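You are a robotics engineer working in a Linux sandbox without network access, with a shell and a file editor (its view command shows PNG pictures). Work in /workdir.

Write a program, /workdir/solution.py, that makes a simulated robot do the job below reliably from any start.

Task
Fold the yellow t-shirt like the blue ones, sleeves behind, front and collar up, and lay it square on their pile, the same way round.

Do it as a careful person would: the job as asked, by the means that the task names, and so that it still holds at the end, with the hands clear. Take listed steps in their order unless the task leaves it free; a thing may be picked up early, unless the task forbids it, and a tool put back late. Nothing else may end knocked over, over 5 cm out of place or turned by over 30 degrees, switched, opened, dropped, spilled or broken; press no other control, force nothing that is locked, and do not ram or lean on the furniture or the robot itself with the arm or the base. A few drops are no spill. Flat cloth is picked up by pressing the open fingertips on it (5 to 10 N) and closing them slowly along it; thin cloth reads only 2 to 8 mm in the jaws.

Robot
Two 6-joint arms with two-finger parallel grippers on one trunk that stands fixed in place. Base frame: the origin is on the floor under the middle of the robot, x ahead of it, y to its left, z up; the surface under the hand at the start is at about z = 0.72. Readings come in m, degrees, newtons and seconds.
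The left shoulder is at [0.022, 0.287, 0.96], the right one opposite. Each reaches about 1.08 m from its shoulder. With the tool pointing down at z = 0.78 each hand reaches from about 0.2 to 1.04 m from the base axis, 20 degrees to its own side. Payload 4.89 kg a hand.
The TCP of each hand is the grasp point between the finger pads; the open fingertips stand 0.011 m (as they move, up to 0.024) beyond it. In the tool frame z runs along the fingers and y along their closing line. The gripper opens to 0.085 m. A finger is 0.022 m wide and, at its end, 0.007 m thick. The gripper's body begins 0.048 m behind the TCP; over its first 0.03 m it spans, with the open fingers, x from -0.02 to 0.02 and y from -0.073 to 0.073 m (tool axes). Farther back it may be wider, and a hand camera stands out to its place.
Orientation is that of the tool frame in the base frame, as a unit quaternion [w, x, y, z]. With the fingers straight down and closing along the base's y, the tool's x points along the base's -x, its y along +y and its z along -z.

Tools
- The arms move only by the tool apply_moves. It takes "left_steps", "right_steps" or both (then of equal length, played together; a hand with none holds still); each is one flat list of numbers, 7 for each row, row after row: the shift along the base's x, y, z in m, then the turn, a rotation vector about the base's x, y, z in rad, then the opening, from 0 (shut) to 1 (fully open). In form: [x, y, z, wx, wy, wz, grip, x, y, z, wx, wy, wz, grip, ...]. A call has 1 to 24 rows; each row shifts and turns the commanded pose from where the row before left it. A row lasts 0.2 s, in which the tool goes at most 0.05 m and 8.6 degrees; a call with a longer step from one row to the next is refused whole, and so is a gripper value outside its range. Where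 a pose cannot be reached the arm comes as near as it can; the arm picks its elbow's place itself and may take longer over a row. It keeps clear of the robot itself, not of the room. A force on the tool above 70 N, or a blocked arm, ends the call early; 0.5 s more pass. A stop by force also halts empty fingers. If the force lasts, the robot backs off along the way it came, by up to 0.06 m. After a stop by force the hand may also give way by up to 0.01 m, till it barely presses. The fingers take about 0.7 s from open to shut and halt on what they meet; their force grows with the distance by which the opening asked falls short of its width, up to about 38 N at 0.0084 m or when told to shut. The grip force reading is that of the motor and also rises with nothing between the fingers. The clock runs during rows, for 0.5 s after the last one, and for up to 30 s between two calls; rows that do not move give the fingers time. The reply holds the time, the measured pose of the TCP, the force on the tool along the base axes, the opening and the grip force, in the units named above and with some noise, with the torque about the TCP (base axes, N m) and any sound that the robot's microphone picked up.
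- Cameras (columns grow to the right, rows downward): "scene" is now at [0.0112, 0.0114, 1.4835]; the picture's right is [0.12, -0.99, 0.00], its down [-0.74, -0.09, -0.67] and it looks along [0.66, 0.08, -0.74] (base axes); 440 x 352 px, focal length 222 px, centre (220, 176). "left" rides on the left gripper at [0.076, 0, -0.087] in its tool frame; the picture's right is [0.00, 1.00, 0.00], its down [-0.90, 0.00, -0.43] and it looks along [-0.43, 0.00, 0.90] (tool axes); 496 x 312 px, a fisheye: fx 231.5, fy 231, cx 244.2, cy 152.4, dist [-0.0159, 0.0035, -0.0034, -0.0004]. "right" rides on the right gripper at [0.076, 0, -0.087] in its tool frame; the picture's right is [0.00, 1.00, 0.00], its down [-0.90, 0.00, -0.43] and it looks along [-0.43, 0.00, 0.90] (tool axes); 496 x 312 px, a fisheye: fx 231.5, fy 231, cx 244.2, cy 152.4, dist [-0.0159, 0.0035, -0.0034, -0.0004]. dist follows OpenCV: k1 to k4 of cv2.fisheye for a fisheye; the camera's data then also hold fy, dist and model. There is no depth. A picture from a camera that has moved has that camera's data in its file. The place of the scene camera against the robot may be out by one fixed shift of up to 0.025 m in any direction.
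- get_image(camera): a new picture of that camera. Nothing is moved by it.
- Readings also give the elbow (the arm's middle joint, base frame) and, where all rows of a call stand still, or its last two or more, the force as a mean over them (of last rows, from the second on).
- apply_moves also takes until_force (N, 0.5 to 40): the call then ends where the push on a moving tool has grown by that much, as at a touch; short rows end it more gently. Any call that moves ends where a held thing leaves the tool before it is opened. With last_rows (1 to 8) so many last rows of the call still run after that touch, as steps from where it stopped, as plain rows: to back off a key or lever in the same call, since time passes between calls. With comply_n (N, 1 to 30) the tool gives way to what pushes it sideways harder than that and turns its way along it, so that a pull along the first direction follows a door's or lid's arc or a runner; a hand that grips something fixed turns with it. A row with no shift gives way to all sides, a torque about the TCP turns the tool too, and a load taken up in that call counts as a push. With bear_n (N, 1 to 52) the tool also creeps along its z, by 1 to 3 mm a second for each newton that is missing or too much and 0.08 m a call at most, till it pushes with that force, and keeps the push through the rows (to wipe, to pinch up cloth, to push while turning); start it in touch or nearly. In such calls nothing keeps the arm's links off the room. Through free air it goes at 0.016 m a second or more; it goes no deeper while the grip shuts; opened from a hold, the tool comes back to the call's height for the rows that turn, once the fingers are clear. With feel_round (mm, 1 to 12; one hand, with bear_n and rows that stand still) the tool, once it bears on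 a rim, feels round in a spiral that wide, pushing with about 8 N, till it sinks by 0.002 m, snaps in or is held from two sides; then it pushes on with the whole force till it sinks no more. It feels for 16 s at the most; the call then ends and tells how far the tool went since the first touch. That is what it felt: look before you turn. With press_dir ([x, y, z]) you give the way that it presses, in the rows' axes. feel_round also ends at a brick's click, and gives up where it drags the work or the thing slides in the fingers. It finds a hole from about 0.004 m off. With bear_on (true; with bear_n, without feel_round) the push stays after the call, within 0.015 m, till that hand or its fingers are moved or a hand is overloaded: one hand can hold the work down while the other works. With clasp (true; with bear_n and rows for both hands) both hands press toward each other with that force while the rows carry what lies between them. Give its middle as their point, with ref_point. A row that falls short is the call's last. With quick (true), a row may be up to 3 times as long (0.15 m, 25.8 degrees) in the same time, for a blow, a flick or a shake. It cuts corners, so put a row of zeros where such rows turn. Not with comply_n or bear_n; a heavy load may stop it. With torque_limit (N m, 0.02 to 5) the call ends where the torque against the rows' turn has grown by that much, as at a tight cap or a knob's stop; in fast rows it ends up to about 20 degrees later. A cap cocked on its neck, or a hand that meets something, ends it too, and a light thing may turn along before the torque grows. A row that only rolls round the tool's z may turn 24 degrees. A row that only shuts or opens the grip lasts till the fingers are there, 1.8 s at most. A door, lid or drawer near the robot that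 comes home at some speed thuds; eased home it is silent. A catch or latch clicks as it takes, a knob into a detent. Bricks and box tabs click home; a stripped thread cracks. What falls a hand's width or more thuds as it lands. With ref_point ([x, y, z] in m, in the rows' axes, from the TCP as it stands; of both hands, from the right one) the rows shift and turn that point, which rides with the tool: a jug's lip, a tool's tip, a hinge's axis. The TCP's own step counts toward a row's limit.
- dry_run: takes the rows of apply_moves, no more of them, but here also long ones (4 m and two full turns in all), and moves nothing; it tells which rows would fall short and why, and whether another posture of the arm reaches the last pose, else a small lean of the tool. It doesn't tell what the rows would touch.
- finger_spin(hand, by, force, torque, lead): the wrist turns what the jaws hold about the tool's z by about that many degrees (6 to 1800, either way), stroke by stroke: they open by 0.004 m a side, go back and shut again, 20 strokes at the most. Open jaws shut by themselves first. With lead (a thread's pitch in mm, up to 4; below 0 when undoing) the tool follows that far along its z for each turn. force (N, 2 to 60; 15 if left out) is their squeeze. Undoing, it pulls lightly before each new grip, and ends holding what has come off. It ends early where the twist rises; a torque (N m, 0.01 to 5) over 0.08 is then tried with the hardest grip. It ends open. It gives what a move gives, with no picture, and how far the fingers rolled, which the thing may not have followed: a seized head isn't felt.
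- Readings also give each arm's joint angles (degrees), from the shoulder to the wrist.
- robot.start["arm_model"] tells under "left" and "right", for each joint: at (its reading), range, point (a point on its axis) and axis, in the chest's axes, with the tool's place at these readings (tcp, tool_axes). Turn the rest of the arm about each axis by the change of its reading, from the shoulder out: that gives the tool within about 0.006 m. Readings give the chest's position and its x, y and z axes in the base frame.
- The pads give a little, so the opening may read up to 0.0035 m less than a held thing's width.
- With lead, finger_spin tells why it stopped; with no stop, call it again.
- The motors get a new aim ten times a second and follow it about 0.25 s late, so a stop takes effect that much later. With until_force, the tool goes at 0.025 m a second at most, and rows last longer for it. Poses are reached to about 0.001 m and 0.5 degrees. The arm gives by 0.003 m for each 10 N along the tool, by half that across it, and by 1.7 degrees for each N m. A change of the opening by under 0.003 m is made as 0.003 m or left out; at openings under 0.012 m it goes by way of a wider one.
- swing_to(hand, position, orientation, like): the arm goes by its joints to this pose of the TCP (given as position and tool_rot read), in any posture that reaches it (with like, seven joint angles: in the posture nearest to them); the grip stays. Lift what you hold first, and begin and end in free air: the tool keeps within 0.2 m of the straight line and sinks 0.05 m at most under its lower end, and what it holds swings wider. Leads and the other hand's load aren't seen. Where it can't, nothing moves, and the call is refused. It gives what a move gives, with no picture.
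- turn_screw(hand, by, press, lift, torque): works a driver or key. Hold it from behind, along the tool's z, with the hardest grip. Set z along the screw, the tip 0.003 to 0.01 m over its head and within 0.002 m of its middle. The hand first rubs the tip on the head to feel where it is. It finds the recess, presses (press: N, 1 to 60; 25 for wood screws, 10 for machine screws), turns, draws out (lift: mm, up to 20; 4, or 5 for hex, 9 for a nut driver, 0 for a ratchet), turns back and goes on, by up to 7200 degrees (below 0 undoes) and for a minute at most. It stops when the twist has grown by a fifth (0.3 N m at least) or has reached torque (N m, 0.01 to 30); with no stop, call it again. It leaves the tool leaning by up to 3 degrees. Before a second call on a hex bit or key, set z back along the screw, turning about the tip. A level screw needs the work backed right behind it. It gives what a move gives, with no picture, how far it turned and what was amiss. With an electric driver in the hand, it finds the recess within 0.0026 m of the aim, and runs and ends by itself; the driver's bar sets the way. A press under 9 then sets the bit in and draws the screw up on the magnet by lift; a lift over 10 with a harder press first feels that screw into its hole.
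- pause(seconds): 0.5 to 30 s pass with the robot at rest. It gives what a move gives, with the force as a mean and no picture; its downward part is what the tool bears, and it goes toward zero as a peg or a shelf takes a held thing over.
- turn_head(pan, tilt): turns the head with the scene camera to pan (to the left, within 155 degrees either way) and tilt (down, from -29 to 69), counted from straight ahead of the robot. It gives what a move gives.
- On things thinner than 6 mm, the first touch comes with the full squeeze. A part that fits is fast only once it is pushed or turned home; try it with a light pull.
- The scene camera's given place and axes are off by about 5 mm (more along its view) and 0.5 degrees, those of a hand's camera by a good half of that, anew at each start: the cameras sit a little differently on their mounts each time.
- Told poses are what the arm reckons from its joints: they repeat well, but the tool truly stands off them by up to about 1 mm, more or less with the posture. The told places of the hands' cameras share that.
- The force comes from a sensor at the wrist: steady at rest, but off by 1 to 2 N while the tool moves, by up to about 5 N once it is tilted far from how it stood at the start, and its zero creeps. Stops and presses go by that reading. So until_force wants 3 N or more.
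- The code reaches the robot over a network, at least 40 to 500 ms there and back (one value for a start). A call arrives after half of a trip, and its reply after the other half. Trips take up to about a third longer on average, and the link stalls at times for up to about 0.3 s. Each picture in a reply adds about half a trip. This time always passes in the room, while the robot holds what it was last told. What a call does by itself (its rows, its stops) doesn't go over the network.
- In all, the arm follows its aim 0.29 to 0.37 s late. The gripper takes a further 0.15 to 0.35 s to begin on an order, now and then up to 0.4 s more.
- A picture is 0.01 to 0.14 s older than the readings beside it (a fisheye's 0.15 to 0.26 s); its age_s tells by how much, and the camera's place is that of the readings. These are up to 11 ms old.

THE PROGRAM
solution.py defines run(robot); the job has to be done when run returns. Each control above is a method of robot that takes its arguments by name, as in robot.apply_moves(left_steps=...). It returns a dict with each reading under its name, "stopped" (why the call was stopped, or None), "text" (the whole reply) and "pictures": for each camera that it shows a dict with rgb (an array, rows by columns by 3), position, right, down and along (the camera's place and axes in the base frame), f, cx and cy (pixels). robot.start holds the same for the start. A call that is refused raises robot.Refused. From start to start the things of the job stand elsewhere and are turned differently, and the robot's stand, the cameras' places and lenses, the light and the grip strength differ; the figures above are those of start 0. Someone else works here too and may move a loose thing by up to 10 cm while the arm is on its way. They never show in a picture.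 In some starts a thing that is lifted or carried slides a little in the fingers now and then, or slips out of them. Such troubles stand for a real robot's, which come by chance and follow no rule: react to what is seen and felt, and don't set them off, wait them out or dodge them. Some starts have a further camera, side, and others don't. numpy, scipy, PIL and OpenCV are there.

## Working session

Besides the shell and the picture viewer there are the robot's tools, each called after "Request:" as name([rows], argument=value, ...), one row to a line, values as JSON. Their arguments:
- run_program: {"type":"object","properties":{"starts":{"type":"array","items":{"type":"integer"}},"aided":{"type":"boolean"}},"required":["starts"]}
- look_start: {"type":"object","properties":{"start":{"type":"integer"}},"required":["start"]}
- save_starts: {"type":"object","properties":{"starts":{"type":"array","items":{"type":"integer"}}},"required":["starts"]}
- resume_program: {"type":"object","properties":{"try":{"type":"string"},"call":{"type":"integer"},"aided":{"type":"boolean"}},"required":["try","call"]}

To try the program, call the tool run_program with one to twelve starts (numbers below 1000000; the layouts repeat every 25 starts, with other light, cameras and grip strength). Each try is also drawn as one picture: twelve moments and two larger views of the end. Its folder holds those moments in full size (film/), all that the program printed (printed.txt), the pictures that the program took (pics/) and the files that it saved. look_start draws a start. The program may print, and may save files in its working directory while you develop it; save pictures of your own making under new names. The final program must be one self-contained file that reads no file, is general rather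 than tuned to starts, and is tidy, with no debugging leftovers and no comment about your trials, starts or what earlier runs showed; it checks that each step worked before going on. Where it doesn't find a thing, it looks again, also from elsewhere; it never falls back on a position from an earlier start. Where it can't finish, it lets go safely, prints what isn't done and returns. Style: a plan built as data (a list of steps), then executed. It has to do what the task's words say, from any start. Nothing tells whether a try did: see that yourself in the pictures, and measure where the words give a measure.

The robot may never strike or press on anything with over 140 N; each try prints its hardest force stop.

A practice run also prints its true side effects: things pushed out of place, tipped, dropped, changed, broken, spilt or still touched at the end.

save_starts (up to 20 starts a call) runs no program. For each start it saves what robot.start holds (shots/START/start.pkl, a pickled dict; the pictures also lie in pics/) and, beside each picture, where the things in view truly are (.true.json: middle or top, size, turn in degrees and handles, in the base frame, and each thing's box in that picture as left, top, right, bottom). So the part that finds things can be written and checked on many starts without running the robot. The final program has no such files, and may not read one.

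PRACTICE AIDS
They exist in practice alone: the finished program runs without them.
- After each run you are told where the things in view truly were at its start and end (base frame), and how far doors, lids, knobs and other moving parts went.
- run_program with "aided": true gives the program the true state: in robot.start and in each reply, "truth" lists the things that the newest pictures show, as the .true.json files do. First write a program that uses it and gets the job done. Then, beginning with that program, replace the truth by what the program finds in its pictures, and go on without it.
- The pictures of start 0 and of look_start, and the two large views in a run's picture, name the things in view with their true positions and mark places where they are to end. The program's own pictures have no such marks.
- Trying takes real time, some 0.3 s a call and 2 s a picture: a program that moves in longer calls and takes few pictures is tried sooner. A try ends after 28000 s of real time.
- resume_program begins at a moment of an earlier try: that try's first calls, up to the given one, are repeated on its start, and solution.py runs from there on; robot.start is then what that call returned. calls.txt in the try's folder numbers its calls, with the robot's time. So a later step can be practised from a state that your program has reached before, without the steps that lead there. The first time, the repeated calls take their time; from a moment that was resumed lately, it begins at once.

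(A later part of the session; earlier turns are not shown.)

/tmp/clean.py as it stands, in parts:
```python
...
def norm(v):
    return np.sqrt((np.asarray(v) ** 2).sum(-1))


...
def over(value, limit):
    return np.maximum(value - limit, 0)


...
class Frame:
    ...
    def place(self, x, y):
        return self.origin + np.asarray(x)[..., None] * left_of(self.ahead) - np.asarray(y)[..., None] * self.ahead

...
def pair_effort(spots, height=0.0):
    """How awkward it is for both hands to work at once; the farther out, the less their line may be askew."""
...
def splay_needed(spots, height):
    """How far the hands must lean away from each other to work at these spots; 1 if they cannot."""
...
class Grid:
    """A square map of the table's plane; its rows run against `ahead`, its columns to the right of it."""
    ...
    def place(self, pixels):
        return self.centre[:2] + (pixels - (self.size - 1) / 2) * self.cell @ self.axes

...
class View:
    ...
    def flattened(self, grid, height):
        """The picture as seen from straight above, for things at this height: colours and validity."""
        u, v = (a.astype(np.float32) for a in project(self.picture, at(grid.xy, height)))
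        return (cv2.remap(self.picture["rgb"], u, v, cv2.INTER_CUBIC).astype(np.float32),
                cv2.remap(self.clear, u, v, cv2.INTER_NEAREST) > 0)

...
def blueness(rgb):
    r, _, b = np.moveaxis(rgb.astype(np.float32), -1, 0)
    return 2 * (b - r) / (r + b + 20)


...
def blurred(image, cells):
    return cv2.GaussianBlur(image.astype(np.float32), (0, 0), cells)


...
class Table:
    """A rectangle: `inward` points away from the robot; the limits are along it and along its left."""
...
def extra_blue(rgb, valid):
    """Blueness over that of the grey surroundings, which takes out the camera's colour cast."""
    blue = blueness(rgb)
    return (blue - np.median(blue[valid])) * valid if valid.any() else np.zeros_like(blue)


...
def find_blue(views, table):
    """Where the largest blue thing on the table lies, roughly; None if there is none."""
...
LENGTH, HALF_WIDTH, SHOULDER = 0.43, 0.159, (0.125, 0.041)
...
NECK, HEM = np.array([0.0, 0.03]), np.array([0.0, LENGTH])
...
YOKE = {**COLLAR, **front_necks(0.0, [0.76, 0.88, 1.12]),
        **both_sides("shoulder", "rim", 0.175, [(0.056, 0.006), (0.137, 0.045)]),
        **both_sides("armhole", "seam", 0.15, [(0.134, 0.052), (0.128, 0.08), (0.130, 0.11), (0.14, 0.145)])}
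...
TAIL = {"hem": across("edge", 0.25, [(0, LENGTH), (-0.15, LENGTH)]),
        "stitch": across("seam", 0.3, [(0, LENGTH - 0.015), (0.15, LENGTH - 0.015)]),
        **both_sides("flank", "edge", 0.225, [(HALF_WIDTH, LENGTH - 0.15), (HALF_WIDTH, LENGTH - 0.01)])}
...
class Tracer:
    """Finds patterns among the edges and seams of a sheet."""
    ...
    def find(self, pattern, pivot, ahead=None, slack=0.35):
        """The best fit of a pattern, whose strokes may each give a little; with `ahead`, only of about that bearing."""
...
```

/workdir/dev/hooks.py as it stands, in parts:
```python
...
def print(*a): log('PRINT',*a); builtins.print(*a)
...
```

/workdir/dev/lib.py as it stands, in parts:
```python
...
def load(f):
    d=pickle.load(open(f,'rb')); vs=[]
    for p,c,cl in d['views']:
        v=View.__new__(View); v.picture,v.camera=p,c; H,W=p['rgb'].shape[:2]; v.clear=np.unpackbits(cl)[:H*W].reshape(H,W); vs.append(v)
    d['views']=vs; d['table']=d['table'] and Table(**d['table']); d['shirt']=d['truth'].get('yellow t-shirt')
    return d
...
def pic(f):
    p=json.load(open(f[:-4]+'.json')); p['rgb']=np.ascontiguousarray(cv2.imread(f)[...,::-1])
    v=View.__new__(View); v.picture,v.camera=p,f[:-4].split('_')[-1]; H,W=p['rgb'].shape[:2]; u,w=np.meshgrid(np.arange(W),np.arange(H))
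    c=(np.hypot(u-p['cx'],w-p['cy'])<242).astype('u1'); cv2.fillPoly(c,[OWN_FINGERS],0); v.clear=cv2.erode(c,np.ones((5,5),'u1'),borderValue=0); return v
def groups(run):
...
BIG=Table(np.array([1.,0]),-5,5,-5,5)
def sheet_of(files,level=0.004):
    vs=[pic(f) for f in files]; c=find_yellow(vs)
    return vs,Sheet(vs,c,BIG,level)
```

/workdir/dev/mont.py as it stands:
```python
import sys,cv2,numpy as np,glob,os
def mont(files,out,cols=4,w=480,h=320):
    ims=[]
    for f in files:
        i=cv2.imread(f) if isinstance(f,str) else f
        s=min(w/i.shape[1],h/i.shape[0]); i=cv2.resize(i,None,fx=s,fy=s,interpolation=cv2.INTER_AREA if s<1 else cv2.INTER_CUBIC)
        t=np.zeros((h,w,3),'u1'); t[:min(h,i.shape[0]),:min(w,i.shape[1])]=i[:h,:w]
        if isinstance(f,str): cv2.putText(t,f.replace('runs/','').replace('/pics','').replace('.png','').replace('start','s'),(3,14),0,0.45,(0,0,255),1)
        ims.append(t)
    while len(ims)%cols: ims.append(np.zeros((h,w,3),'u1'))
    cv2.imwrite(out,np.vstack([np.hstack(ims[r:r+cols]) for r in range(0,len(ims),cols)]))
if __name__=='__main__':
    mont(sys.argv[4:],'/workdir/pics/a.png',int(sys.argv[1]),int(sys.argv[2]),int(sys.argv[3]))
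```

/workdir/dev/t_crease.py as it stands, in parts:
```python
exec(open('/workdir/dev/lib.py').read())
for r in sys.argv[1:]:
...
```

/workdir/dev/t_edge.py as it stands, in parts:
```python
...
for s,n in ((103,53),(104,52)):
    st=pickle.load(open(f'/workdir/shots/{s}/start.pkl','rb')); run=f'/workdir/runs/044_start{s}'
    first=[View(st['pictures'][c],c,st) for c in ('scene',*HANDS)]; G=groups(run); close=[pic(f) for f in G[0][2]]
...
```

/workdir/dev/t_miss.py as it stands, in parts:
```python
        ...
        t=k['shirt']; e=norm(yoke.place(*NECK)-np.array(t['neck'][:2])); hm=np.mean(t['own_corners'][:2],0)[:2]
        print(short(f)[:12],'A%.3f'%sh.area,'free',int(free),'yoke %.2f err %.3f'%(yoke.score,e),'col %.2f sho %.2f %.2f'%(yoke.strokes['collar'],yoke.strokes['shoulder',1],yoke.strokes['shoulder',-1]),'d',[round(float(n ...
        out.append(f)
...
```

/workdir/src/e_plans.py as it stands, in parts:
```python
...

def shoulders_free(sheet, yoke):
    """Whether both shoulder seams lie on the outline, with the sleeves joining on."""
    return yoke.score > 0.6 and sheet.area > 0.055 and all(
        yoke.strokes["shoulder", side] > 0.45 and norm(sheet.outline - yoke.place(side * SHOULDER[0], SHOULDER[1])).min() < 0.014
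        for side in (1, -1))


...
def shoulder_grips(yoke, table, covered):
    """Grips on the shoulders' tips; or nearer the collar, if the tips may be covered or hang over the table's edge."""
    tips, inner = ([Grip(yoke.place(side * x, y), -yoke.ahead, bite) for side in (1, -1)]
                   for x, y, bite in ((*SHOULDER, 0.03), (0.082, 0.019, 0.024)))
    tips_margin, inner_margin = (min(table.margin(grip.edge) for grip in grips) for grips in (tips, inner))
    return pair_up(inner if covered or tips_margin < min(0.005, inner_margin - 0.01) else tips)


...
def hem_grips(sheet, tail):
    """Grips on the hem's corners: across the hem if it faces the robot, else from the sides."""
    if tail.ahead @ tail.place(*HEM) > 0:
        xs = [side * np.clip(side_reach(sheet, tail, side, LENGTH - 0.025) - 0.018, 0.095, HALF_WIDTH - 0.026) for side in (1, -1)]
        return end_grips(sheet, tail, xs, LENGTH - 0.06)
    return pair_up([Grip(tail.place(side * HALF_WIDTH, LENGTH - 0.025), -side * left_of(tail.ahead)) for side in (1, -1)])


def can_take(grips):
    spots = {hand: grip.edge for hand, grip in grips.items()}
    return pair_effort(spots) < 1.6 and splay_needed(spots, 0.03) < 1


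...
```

View /workdir/pics/a.png

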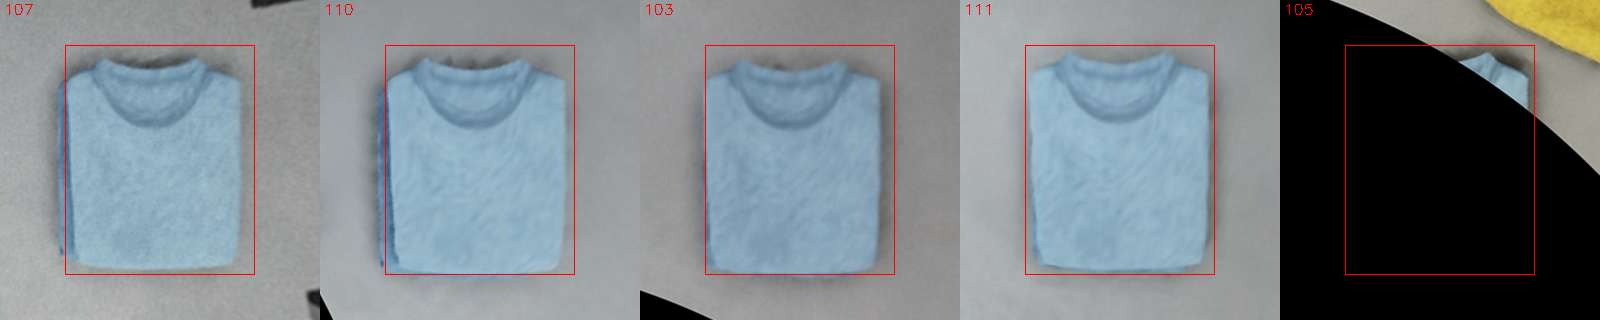

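```bash
cd /workdir && cat > /tmp/p.py <<'EOF'
exec(open('/workdir/dev/lib.py').read())
ims=[]
for s,ns in ((107,(40,52,75,130,150,170,189,208,226,256)),(112,(162,172,182,201,372,401)),(101,(40,139,150,170,282,395,404,422))):
    G={g[0]:g for g in groups(f'/workdir/runs/044_start{s}')}
    for n in ns:
        vs,sh=sheet_of(G[n][2]); tr=Tracer(sh); yoke=tr.find(YOKE,NECK); free=shoulders_free(sh,yoke); tail=tr.find(TAIL,HEM,yoke.ahead if free else None)
        gr=shoulder_grips(yoke,BIG,False); sp={h:g.edge for h,g in gr.items()}
        print(s,n,'A%.3f'%sh.area,'free',int(free),'yoke %.2f'%yoke.score,'col %.2f sho %.2f %.2f'%(yoke.strokes['collar'],yoke.strokes['shoulder',1],yoke.strokes['shoulder',-1]),'d',[round(float(norm(sh.outline-yoke.place(s*SHOULDER[0],SHOULDER[1])).min()),3) for s in(1,-1)],'effort %.2f splay %.2f'%(pair_effort(sp),splay_needed(sp,.03)),sp['left'],sp['right'],'| tail %.2f'%tail.score,'take',int(can_take(hem_grips(sh,tail))))
EOF
python3 /tmp/p.py; cat > /tmp/h.py <<'EOF'
exec(open('/workdir/dev/lib.py').read())
def ph(views,centre,mode):
    grid = Grid(centre, 0.17, 0.002)
    def agreement(height):
        (a, seen_a), (b, seen_b) = (view.flattened(grid, height) for view in views)
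        both = ndimage.binary_erosion(seen_a & seen_b, iterations=8)
        if mode:
            bl=extra_blue(b,seen_b&(norm(grid.xy-centre)>0.15)|True)
            bl=blueness(b); lev=(np.median(bl[norm(grid.xy-centre)<0.06])+np.median(bl[seen_b&(norm(grid.xy-centre)>0.16)]))/2
            both&=ndimage.binary_erosion(ndimage.binary_fill_holes(blurred(bl,1)>lev),iterations=mode)
        a, b = (blurred(np.log(over(rgb[..., 0], 0) + 10), 1) for rgb in (a, b))
        a, b = (np.tanh(30 * (shade - blurred(shade, 3)))[both] for shade in (a, b))
        return a @ b / np.sqrt((a @ a) * (b @ b) + 1e-9)
    return max(np.arange(0.015, 0.1, 0.003), key=agreement)
R=[]
for f in sorted(glob.glob('/workdir/runs/04[1-3]_*/pile*.pkl')):
    d=load(f); R.append([ph(d['views'],d['centre'],m) for m in (0,5,9)])
for s in range(101,113):
    G=groups(f'/workdir/runs/044_start{s}'); g=[g for g in G if len(g[2])==1][:2]; vs=[pic(x[2][0]) for x in g]; c=find_blue(vs,Table(np.array([1.,0]),-5,5,-5,5))
    if c is not None: R.append([ph(vs,c,m) for m in (0,5,9)])
R=np.array(R)*1e3; print(R.T.round().astype(int)); print(R.mean(0),R.std(0))
EOF
python3 /tmp/h.py
```

```text
107 40 A0.077 free 1 yoke 0.75 col 0.84 sho 0.82 0.90 d [0.005, 0.002] effort 1.33 splay 0.00 [0.707 0.55 ] [0.564 0.346] | tail 0.17 take 1
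107 52 A0.073 free 0 yoke 0.59 col 0.62 sho 0.72 0.84 d [0.008, 0.001] effort 0.11 splay 0.00 [0.838 0.399] [0.774 0.158] | tail 0.32 take 1
107 75 A0.075 free 0 yoke 0.47 col 0.52 sho 0.07 0.85 d [0.015, 0.01] effort 0.04 splay 0.00 [0.626 0.343] [0.77  0.138] | tail 0.56 take 1
107 130 A0.121 free 0 yoke 0.58 col 0.56 sho 0.90 0.76 d [0.002, 0.009] effort 0.13 splay 0.00 [0.837 0.407] [0.772 0.165] | tail 0.34 take 1
107 150 A0.098 free 1 yoke 0.73 col 0.79 sho 0.51 0.92 d [0.012, 0.001] effort 0.04 splay 0.00 [0.48  0.403] [0.657 0.226] | tail 0.22 take 0
107 170 A0.086 free 1 yoke 0.92 col 0.92 sho 0.90 0.87 d [0.001, 0.004] effort 1.60 splay 0.00 [0.655 0.577] [0.512 0.373] | tail 0.16 take 1
107 189 A0.105 free 1 yoke 0.83 col 0.86 sho 0.82 0.91 d [0.008, 0.003] effort 2.54 splay 0.00 [0.667 0.567] [0.49 0.39] | tail 0.23 take 0
107 208 A0.095 free 1 yoke 0.86 col 0.90 sho 0.88 0.86 d [0.002, 0.001] effort 2.41 splay 0.00 [0.646 0.606] [0.485 0.415] | tail 0.21 take 1
107 226 A0.069 free 0 yoke 0.59 col 0.68 sho 0.60 0.82 d [0.01, 0.003] effort 0.10 splay 0.00 [0.564 0.334] [0.756 0.173] | tail 0.35 take 1
107 256 A0.095 free 1 yoke 0.90 col 0.86 sho 0.87 0.76 d [0.001, 0.006] effort 1.95 splay 0.00 [0.645 0.614] [0.501 0.409] | tail 0.20 take 1
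112 162 A0.076 free 1 yoke 0.75 col 0.83 sho 0.84 0.87 d [0.007, 0.001] effort 0.69 splay 0.00 [0.733 0.589] [0.627 0.363] | tail 0.23 take 0
112 172 A0.078 free 1 yoke 0.76 col 0.80 sho 0.84 0.75 d [0.004, 0.005] effort 0.21 splay 0.00 [0.896 0.384] [0.811 0.15 ] | tail 0.20 take 1
112 182 A0.071 free 1 yoke 0.60 col 0.90 sho 0.55 0.55 d [0.008, 0.005] effort 0.25 splay 0.00 [0.873 0.411] [0.808 0.169] | tail 0.26 take 1
112 201 A0.082 free 1 yoke 0.88 col 0.91 sho 0.88 0.79 d [0.003, 0.005] effort 0.36 splay 0.00 [0.61  0.343] [0.815 0.2  ] | tail 0.23 take 0
112 372 A0.060 free 0 yoke 0.36 col 0.71 sho 0.25 0.17 d [0.022, 0.045] effort 33.44 splay 0.00 [0.849 0.645] [0.672 0.468] | tail 0.42 take 0
112 401 A0.086 free 0 yoke 0.59 col 0.85 sho 0.56 0.81 d [0.015, 0.017] effort 0.35 splay 0.00 [0.649 0.402] [0.809 0.211] | tail 0.46 take 1
101 40 A0.081 free 1 yoke 0.77 col 0.88 sho 0.93 0.89 d [0.003, 0.003] effort 0.08 splay 0.00 [0.632 0.103] [ 0.809 -0.073] | tail 0.19 take 1
101 139 A0.057 free 0 yoke 0.45 col 0.35 sho 0.79 0.59 d [0.063, 0.003] effort 0.13 splay 0.00 [0.784 0.433] [0.762 0.184] | tail 0.44 take 1
101 150 A0.081 free 0 yoke 0.43 col 0.62 sho 0.24 0.40 d [0.047, 0.001] effort 0.11 splay 0.00 [0.586 0.054] [ 0.803 -0.071] | tail 0.50 take 1
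101 170 A0.081 free 1 yoke 0.71 col 0.75 sho 0.81 0.76 d [0.006, 0.005] effort 0.05 splay 0.00 [0.628 0.171] [ 0.771 -0.034] | tail 0.18 take 1
101 282 A0.064 free 0 yoke 0.58 col 0.90 sho 0.54 0.87 d [0.019, 0.002] effort 0.08 splay 0.00 [0.664 0.16 ] [ 0.856 -0.001] | tail 0.37 take 1
101 395 A0.086 free 1 yoke 0.86 col 0.83 sho 0.71 0.96 d [0.009, 0.001] effort 0.06 splay 0.00 [0.716 0.346] [0.631 0.111] | tail 0.17 take 1
101 404 A0.125 free 0 yoke 0.41 col 0.04 sho 0.93 0.00 d [0.0, 0.018] effort 0.01 splay 0.00 [0.851 0.138] [ 0.873 -0.111] | tail 0.35 take 1
101 422 A0.082 free 1 yoke 0.71 col 0.92 sho 0.74 0.86 d [0.01, 0.001] effort 0.08 splay 0.00 [0.618 0.171] [0.81 0.01] | tail 0.20 take 1
[[36 39 33 36 33 30 33 36 33 33 36 36 33 36 33 36 33 30 36 36 33 36 39 39 33 36 36 33 36 33 39 33 33 39 39 39 33 39 30 39 33 39 24 30 33 36 42 39]
 [36 39 33 36 33 30 33 39 36 33 36 39 36 36 33 39 33 30 39 36 33 39 39 39 36 36 36 36 36 30 39 33 39 39 39 39 36 39 33 39 33 39 24 33 33 39 42 39]
 [36 39 33 36 33 30 33 39 33 33 36 36 36 36 33 39 33 30 39 36 33 39 39 39 33 36 36 36 36 30 39 33 39 39 39 39 33 39 33 39 33 39 24 30 33 39 42 39]]
[35.    35.875 35.562] [3.317 3.407 3.517]
```

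```bash
cd /workdir; ls; wc -l src/*.py; md5sum solution.py; cat dev/ed.py
```

```text
__pycache__
bak
dev
lib0.py
old
pics
runs
shots
solution.py
src
start0
  547 src/a_core.py
  163 src/b_room.py
  155 src/c_sheet.py
  416 src/d_skills.py
  247 src/e_plans.py
  377 src/f_job.py
   22 src/z_run.py
 1927 total
14600d6ec8a7f9028d7b26bffa4cf921  solution.py
A,B,C,D,E,F,Z=['/workdir/src/'+n for n in ('a_core.py','b_room.py','c_sheet.py','d_skills.py','e_plans.py','f_job.py','z_run.py')]
def sub(f,a,b,n=1):
    s=open(f).read(); assert s.count(a)>=1,(f,a); open(f,'w').write(s.replace(a,b) if n==0 else s.replace(a,b,n))
def between(f,a,b,new):
    s=open(f).read(); i=s.index(a); j=s.index(b,i+1); open(f,'w').write(s[:i]+new+s[j:])
```

```bash
cd /workdir; cat src/f_job.py
```

```text
# ---------------------------------------------------------------- the job

FOLDED_WIDTH = 0.935
PATIENCE = 1000


class Job(Cell):
    """The steps of the job. Each one looks at what it has done, and raises a Setback if that will not do."""

    def __init__(self, robot):
        super().__init__(robot)
        self.shirt = self.packet = self.hand = self.aim = self.pile_home = None
        self.aims = [Aim(side, *style) for side in (1, -1) for style in ((0.04, 0.005), (0.0, 0.14))]

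    def has_time(self):
        return self.arms.reading["t"] < PATIENCE

    # ---- finding things

    def scan(self, find, views=()):
        """Find something in the given views, or else by turning the head about."""
        views, found = list(views), None
        for pan in (None, 0, -45, 45, -90, 90):
            if pan is not None:
                self.arms.reading = self.robot.turn_head(pan=pan, tilt=45)
                views += self.shoot("scene")
            found = find(views) if views else None
            if found is not None:
                break
        return found, views

    def survey(self):
        """Find the shirt, the table and the pile."""
        first = [] if self.sheet else [View(self.robot.start["pictures"][camera], camera, self.robot.start)
                                       for camera in ("scene", *HANDS)]
        heap, views = self.scan(find_yellow, first)
        if heap is None:
            raise Setback("the yellow shirt is nowhere to be seen")
        close = self.look(heap, HANDS, 0.52)
        if self.pile is None:
            self.table, views = self.scan(lambda views: find_table(views, heap), views + close)
        if self.table is None:
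            raise Setback("the table's edges are not to be seen")
        self.sheet = Sheet(close, heap, self.table, 0.015)
        if self.pile is None:
            self.find_pile(views)

    def find_pile(self, views=()):
        spot, _ = self.scan(lambda views: find_blue(views, self.table), views)
        for height in (0.38, 0.48) if spot is not None else ():
            hand = self.best_hand(spot)
            views = [view for aside in (-0.11, 0.0) for view in self.look(spot, [hand], height, aside)]
            if len(views) == 2 and (pile := measure_pile(views[1], spot, pile_height(views, spot), self.table)):
                self.pile = pile
                return
        raise Setback("the pile of blue shirts is not to be seen")

    def recover(self):
        """Let go, look at the shirt and the pile anew, and take a shirt that lies on the pile off it."""
        self.release_all()
        if self.pile:
            try:
                self.see(self.sheet.centre)
            except Setback:
                self.survey()
            if self.pile.distance(self.sheet.centre) < -0.03 and self.sheet.area < 0.06:
                self.draw_off_pile()
            if self.pile.distance(self.sheet.outline).min() > 0.01:
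                self.check_pile()

    # ---- spreading the shirt out

    def make_room(self):
        """Push the pile aside for the time being, if it takes up the only place that both hands reach."""
        if self.pile_home is None and (shift := plan_room(self.table, self.pile, self.sheet)):
            self.pile_home = self.pile.origin
            self.push_pile(shift)
            self.check_pile()
            self.see(self.sheet.centre)

    def spread_out(self):
        """Hang the shirt from one end and lay it down, till it lies flat and face down where it can be folded."""
        holds = [None, None]
        while self.has_time():
            tracer = Tracer(self.sheet)
            yoke = tracer.find(YOKE, NECK)
            free = shoulders_free(self.sheet, yoke)
            self.shirt = flat_shirt(self.sheet, yoke)
            if self.shirt and not face_up(yoke) and self.awkwardness(self.shirt) < (10.5 if holds[-1] else 3.0):
                return
            tail = self.shirt or tracer.find(TAIL, HEM, yoke.ahead if free else None)
            doubt = np.interp(self.sheet.area, (0.08, 0.09, 0.115), (0.6, 0.5, 0.4))
            ends = {"shoulders": free and shoulder_grips(yoke, self.table, "shoulders" in holds and self.sheet.area < 0.09),
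                    "hem": (self.shirt or tail.score > doubt) and hem_grips(self.sheet, tail)}
            ends = {end: grips for end, grips in ends.items()
                    if grips and can_take(grips) and holds[-2:] != [end, end] and None in holds[-6:]}
            end = min(ends, key=lambda end: sum(radius(hand, grip.edge) for hand, grip in ends[end].items()), default=None)
            holds.append(end)
            if end:
                self.lay_by_end(ends[end], end == "shoulders", shake=not free)
            else:
                self.lay_by_far_tips(holds[2:].count(None) - 1)
        raise Setback("the shirt would not lie flat")

    def awkwardness(self, shirt):
        return folding_effort(shirt) + crowding(shirt, self.table, self.pile)

    def lay_by_end(self, grips, collar_first, shake):
        """Hang the shirt from both corners of one end, and lay it down with that end away from the robot."""
        spots = {hand: grip.spot for hand, grip in grips.items()}
        line = spots["left"] - spots["right"]
        half = norm(line) / 2 + 0.002 + 0.011 * abs(unit(line) @ grips["left"].inward)
        drop = 0.03 + SHOULDER[1] * collar_first

        def wish(ends, ways):
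            shirt = Frame(ends + drop * ways, ways) if collar_first else Frame(ends - (LENGTH - drop) * ways, -ways)
            return self.awkwardness(shirt) + 30 * sum(over(spare, self.table.margin(shirt.place(side * x, y))) for side in (1, -1)
                                                      for x, y, spare in ((HALF_WIDTH, LENGTH, 0.03), (*CUFF, 0.01)))

        lay = self.plan_lay({hand: SIDE[hand] * half for hand in HANDS}, LENGTH - drop, HALF_WIDTH, wish, self.sheet.centre)
        self.pinch({hand: replace(grip, turn=self.turn_for(lay, spots)) for hand, grip in grips.items()})
        self.hoist(lay)
        if shake:
            self.shake(HANDS)
        self.lay_down(lay)
        self.let_go(HANDS, dict.fromkeys(HANDS, WIPE * lay.way))
        self.see(lay.end - 0.42 * lay.hang * lay.way)

    def far_tip(self, origin, hands):
        """The hand and the grip for the tip of the outline that is farthest from a point and within reach."""
        outline = self.sheet.outline
        worth = np.array([norm(outline - origin) - 0.02 * effort(hand, outline) - 0.005 * radius(hand, outline)
                          - 2 * over(0.0, self.room(outline)) for hand in hands])
        i, j = np.unravel_index(worth.argmax(), worth.shape)
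        return hands[i], Grip(outline[j], self.sheet.inward(outline[j]), 0.035, top=0.02 if self.sheet.area > 0.036 else 0.04)

    def trail(self, origin, hang, wish, shake):
        """Hang the shirt from its tip farthest from a point, and lay it out long."""
        hand, grip = self.far_tip(origin, HANDS)
        lay = self.plan_lay({hand: 0.0}, hang, 0.13, lambda ends, ways: wish(hand, ends, ends - hang * ways), self.sheet.centre)
        self.pinch({hand: grip})
        self.hoist(lay)
        if shake:
            self.shake([hand])
        self.lay_down(lay)
        self.check_hold([hand])
        return hand, lay

    def lay_by_far_tips(self, repeats):
        """What hangs lowest is a corner: find two corners that way, and spread the shirt between them.

        A repeat begins at one of the near tips, which hung free the last time, and shakes the shirt out."""
        centre = self.sheet.centre
        origin = centre + 0.3 * (repeats > 0) * heading(bearing(centre) + 0.5 * np.sin(2.4 * (repeats - 1)))
        if self.sheet.area < 0.07:
            hand, lay = self.trail(origin, 0.42, lambda hand, ends, lows: 2 * np.minimum(
                *(effort(either, lows + 0.05 * outward(either, lows)) for either in HANDS)), repeats > 0)
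            self.let_go([hand])
            origin = lay.end
            self.see(lay.end - 0.18 * lay.way, level=0.01)
        hand, lay = self.trail(origin, 0.47, lambda hand, ends, lows: 2 * pair_effort(
            {hand: ends, OTHER[hand]: lows + 0.06 * outward(OTHER[hand], lows)}), repeats > 0)
        self.see(lay.end - 0.34 * lay.way, [OTHER[hand]], 0.42, 0.01)
        other, grip = self.far_tip(lay.end, [OTHER[hand]])
        self.pinch({other: grip})
        half = norm(grip.spot - lay.end) / 2 - 0.005
        lay = self.plan_lay({hand: SIDE[hand] * half for hand in HANDS}, 0.31, 0.2, lambda ends, ways: sum(
            effort(hand, ends - 0.26 * ways + 0.08 * outward(hand, ends - 0.26 * ways)) for hand in HANDS), self.sheet.centre)
        self.hoist(lay)
        if all(map(self.arms.holds, HANDS)):
            lay = self.pull_taut(lay)
        self.lay_down(lay)
        self.let_go(HANDS)
        self.see(lay.end - 0.12 * lay.way)

    # ---- folding

    def see_in_place(self, flat_sides=()):
        """Look at the shirt and follow a small shift of it, by its collar and by the sides that still lie flat."""
        shirt = self.shirt
        before = {side: side_reach(self.sheet, shirt, side, WAIST) for side in flat_sides}
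        self.see(shirt.place(0, LENGTH / 2), level=0.006)
        neck = Tracer(self.sheet).find(NECKLINE, NECK, shirt.ahead, slack=0.15).place(*NECK)
        shifts = [side * (side_reach(self.sheet, shirt, side, WAIST) - reach) for side, reach in before.items()]
        waist = shirt.place(np.mean(shifts or middle_at(self.sheet, shirt, [WAIST])), WAIST)
        if max(norm(neck - shirt.place(*NECK)), norm(waist - shirt.place(0, WAIST))) > 0.045:
            raise Setback("the shirt has shifted")
        self.shirt = shirt_frame(neck, waist)

    def fold_side(self, side, first):
        """Fold a sleeve and its side of the body onto the back, by the cuff and the hem's corner: at once, or in turn."""
        shirt, half = self.shirt, FOLDED_WIDTH * self.pile.width / 2
        length = min(hem_line(self.sheet, shirt).mean(), LENGTH)
        corner = next((y for y in np.arange(length - 0.035, 0.34, -0.01)
                       if side_reach(self.sheet, shirt, side, y + 0.01) > side_reach(self.sheet, shirt, side, WAIST) - 0.012
                       and self.table.margin(shirt.place(side * HALF_WIDTH, y)) > 0.01), 0.34)

        def grips(holds):
            return {hand: Grip(shirt.place(side * side_reach(self.sheet, shirt, side, y), y), -side * left_of(shirt.ahead),
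                               0.026 if y < WAIST else 0.02) for hand, y in holds.items()}

        def fold(holds, spring=0.0):
            creases = {hand: half - 0.006 - spring + (not first) * (half - side_reach(self.sheet, shirt, -side, y)) / 2
                       for hand, y in holds.items()}
            self.pinch(grips(holds))
            throws = {}
            for hand in holds:
                x, y = shirt.local(self.arms.position(hand)[:2])
                target = shirt.place(side * (2 * creases[hand] + 0.006) - x, y)
                throws[hand] = Throw(target, 0.012 if first else 0.019) if y < WAIST else Throw(target, 0.012, 0.015)
            self.fold_over(throws, 0.22)

        cuff_hand, lone_hand = (min(HANDS, key=lambda hand: way(shirt, side, hand)) for way in (side_effort, lone_effort))
        both = {cuff_hand: CUFF[1], OTHER[cuff_hand]: corner}
        if side_effort(shirt, side, cuff_hand) < lone_effort(shirt, side, lone_hand) and self.can_pinch(grips(both)):
            fold(both)
        else:
            fold({lone_hand: min(corner, 0.375)}, 0.002)
            self.see(shirt.place(0, LENGTH / 2), level=0.006)
            fold({lone_hand: CUFF[1]}, 0.008)
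        self.see_in_place([-side] if first else [])
        edge = np.array([side_reach(self.sheet, self.shirt, side, y) for y in np.arange(0.06, length - 0.025, 0.02)])
        if np.abs(edge - half).max() > 0.035:
            raise Setback("the side did not fold straight")

    def fold_hem(self):
        """Bring the hem up to just behind the shoulders."""
        shirt = self.shirt
        low, high = (middle_at(self.sheet, shirt, ys) for ys in ((0.34, 0.36, 0.38), (0.06, 0.1, 0.14, 0.18)))
        self.pinch(end_grips(self.sheet, shirt, (low - 0.066, low + 0.066), 0.3, bite=0.035, top=0.025))
        held = {hand: shirt.local(self.arms.position(hand)[:2]) for hand in HANDS}
        lag = 0.015 * (1 + shirt.ahead @ unit(shirt.origin))  # an edge that is carried away from the robot falls shorter
        self.fold_over({hand: Throw(shirt.place(x + high - low, 2 * self.pile.length + 0.004 - lag - y), 0.025)
                        for hand, (x, y) in held.items()}, 0.34)
        self.see_packet(shirt.place(high, 0.11), shirt.ahead, HANDS)
        if abs(self.packet.length - self.pile.length) > 0.045:
            raise Setback("the hem did not come up to the collar")

    def see_packet(self, target, ahead, hands, base=0.0):
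        self.see(target, hands, 0.38 + base, 0.008 + base)
        box = fit_box(self.sheet.grid, self.sheet.mask, ahead)
        if box.width > box.length + 0.02:
            box = fit_box(self.sheet.grid, self.sheet.mask, Tracer(self.sheet).find(FOLDED_NECKLINE, NECK).ahead)
        _, y = box.local(self.sheet.outline)
        self.packet = replace(box, origin=box.place(0, (y.min() + y.max()) / 2), length=np.ptp(y))

    def turn_over(self):
        """Hang the folded shirt from the corners of its fold and lay it front up."""
        packet, hand = self.packet, self.best_hand(self.pile.origin)
        half = max(packet.width / 2 - 0.022, 0.066)
        grips = end_grips(self.sheet, packet, (-half, half), 0.0, bite=0.035, rake=0.1, top=0.035)

        def wish(ends, ways):
            middle = ends - 0.08 * ways
            return (0.5 * np.abs(wrap(bearing(ways) - bearing(packet.ahead))) + 10 * over(radius(hand, middle), 0.84)
                    + 10 * over(0.18, self.pile.distance(middle)))

        lay = self.plan_lay({hand: (half + 0.002) * np.sign(packet.local(grip.edge)[0]) for hand, grip in grips.items()},
                            0.2, 0.11, wish, packet.origin)
        turn = self.turn_for(lay, {hand: grip.spot for hand, grip in grips.items()})
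        self.pinch({hand: replace(grip, turn=turn) for hand, grip in grips.items()}, lay.splay)
        self.hoist(lay)
        self.lay_down(lay, 0.025)
        self.check_hold(HANDS)
        self.let_go(HANDS, dict.fromkeys(HANDS, WIPE * lay.way))
        self.see_packet(lay.end - 0.08 * lay.way, -lay.way, [hand])

    def check_neat(self):
        if found := faults(self.sheet, self.packet, self.pile):
            raise Setback("the shirt is not folded neatly: " + ", ".join(found))

    # ---- onto the pile

    def check_pile(self):
        """Look at the pile again, since it may have been moved."""
        old = self.pile
        views = self.look(old.origin, [self.best_hand(old.origin)], 0.38)
        if views and (pile := measure_pile(views[0], old.origin, old.height, self.table)):
            self.pile = pile
        else:
            self.find_pile()
        self.pile = replace(old, origin=self.pile.origin, ahead=self.pile.ahead * np.sign(self.pile.ahead @ old.ahead))

    def line_up(self):
        """Slide the folded shirt to where a straight pull on a corner of its fold takes it onto the pile."""
        self.check_neat()
        self.check_pile()
        self.hand = hand = self.best_hand(self.pile.origin)
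        options = []
        for aim in self.aims:
            start, cost = plan_approach(self, self.packet, hand, aim)
            options.append((cost + plan_slide(self, hand, self.packet, start)[2], aim, start))
        _, self.aim, start = min(options, key=lambda option: option[0])
        for slack in (0.025, 0.035, 0.055):
            self.slide(hand, *plan_slide(self, hand, self.packet, start)[:2])
            self.see_packet(start.origin, start.ahead, [hand])
            if norm(self.packet.origin - start.origin) < slack and self.packet.ahead @ start.ahead > np.cos(7 * slack):
                return
        raise Setback("the folded shirt would not slide into line")

    def tow(self, hand, aim, goal, heights):
        """Pull the folded shirt to a frame by a corner of its fold, at heights that go by the way done and left."""
        packet = self.packet
        lead, turn = unit(aim.hitch(packet) - packet.origin), wrap(bearing(goal.ahead) - bearing(packet.ahead))
        edge = packet.origin + self.sheet.extent(packet.origin, lead, 0.012) * lead
        self.pinch({hand: Grip(edge, -lead, 0.04, rake=0.12, top=0.03, turn=turn)})
        held, first = self.arms.pose[hand], aim.course(packet)
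        stations, path, courses = plan_tow(hand, held.position[:2], first, goal.place(*packet.local(held.position[:2])), first + turn)
        rise, levels = np.minimum(stations / 0.1, 1), heights(stations, stations[-1] - stations)
        self.arms.move(*({hand: dict(position=at(path[i], levels[i]), yaw=held.yaw + courses[i] - first,
                                     tilt=held.tilt + rise[i] * (-0.2 * heading(courses[i]) - held.tilt))}
                         for i in range(1, len(path))))
        self.check_hold([hand])
        self.let_go([hand], {hand: 0.022 * heading(courses[-1])})

    def draw_onto_pile(self):
        """Lift the leading corner over the pile, so that the rest follows smoothly, and set it on the pile's corner."""
        pile, aim = self.pile, self.aim
        self.tow(self.hand, aim, Frame(pile.place(aim.side * aim.aside, aim.along), pile.ahead),
                 lambda done, left: 0.02 + np.minimum(done / 0.1, 1) * (pile.height + np.minimum(0.055, 1.7 * left + 0.004)))

    def draw_off_pile(self):
        hand, pile = self.best_hand(self.pile.origin), self.pile
        self.see_packet(pile.origin, pile.ahead, [hand], pile.height)
        aim, goal = plan_retreat(self, self.packet, hand, self.aims)
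        self.tow(hand, aim, goal, lambda done, left: 0.02 + np.minimum(left / 0.15, 1) * (pile.height + 0.015))
        self.see_packet(goal.origin, goal.ahead, [hand])

    def check_stack(self):
        """Compare the shirt's edges and corners with the pile's; a miss corrects the aim for the next try."""
        pile = self.pile
        self.see_packet(pile.origin, pile.ahead, [self.hand], pile.height)
        half, signs = np.array([pile.width, pile.length]) / 2, np.array([(-1, -1), (-1, 1), (1, 1), (1, -1)])
        outline = np.transpose(pile.local(self.sheet.outline))
        corners = np.transpose(pile.local(self.packet.place(*(signs * [self.packet.width, self.packet.length] / 2).T)))
        if np.abs([outline.max(0) - half, outline.min(0) + half, *(corners - signs * half)]).max() > 0.022:
            self.aim.correct(self.packet, pile)
            raise Setback("the shirt does not lie square on the pile")
        self.check_neat()
        if blue_showing(self.sheet, self.packet):
            raise Setback("the pile has been moved")

    def put_pile_back(self):
        for _ in range(3):
            if self.pile_home is None or abs(shift := self.pile.local(self.pile_home)[0]) < 0.02:
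                return
            self.push_pile(shift)
            self.see_packet(self.pile.origin, self.pile.ahead, [self.hand], self.pile.height)
            self.pile = replace(self.pile, origin=self.packet.origin, ahead=self.packet.ahead)
            self.check_neat()
        raise Setback("the pile would not go back to its place")


@dataclass
class Step:
    """`again_from` names the step to go back to after a setback."""
    name: str
    action: Callable
    arguments: tuple = ()
    again_from: str = "make room if need be"


PLAN = [
    Step("find the shirt and the pile", Job.survey, again_from="find the shirt and the pile"),
    Step("make room if need be", Job.make_room),
    Step("spread the shirt out", Job.spread_out),
    Step("fold the first sleeve behind", Job.fold_side, (1, True)),
    Step("fold the second sleeve behind", Job.fold_side, (-1, False)),
    Step("fold the hem up", Job.fold_hem),
    Step("turn the shirt front up", Job.turn_over),
    Step("line it up beside the pile", Job.line_up),
    Step("draw it onto the pile", Job.draw_onto_pile),
    Step("see that it lies square", Job.check_stack, again_from="line it up beside the pile"),
    Step("leave the pile in its place", Job.put_pile_back),
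]
```

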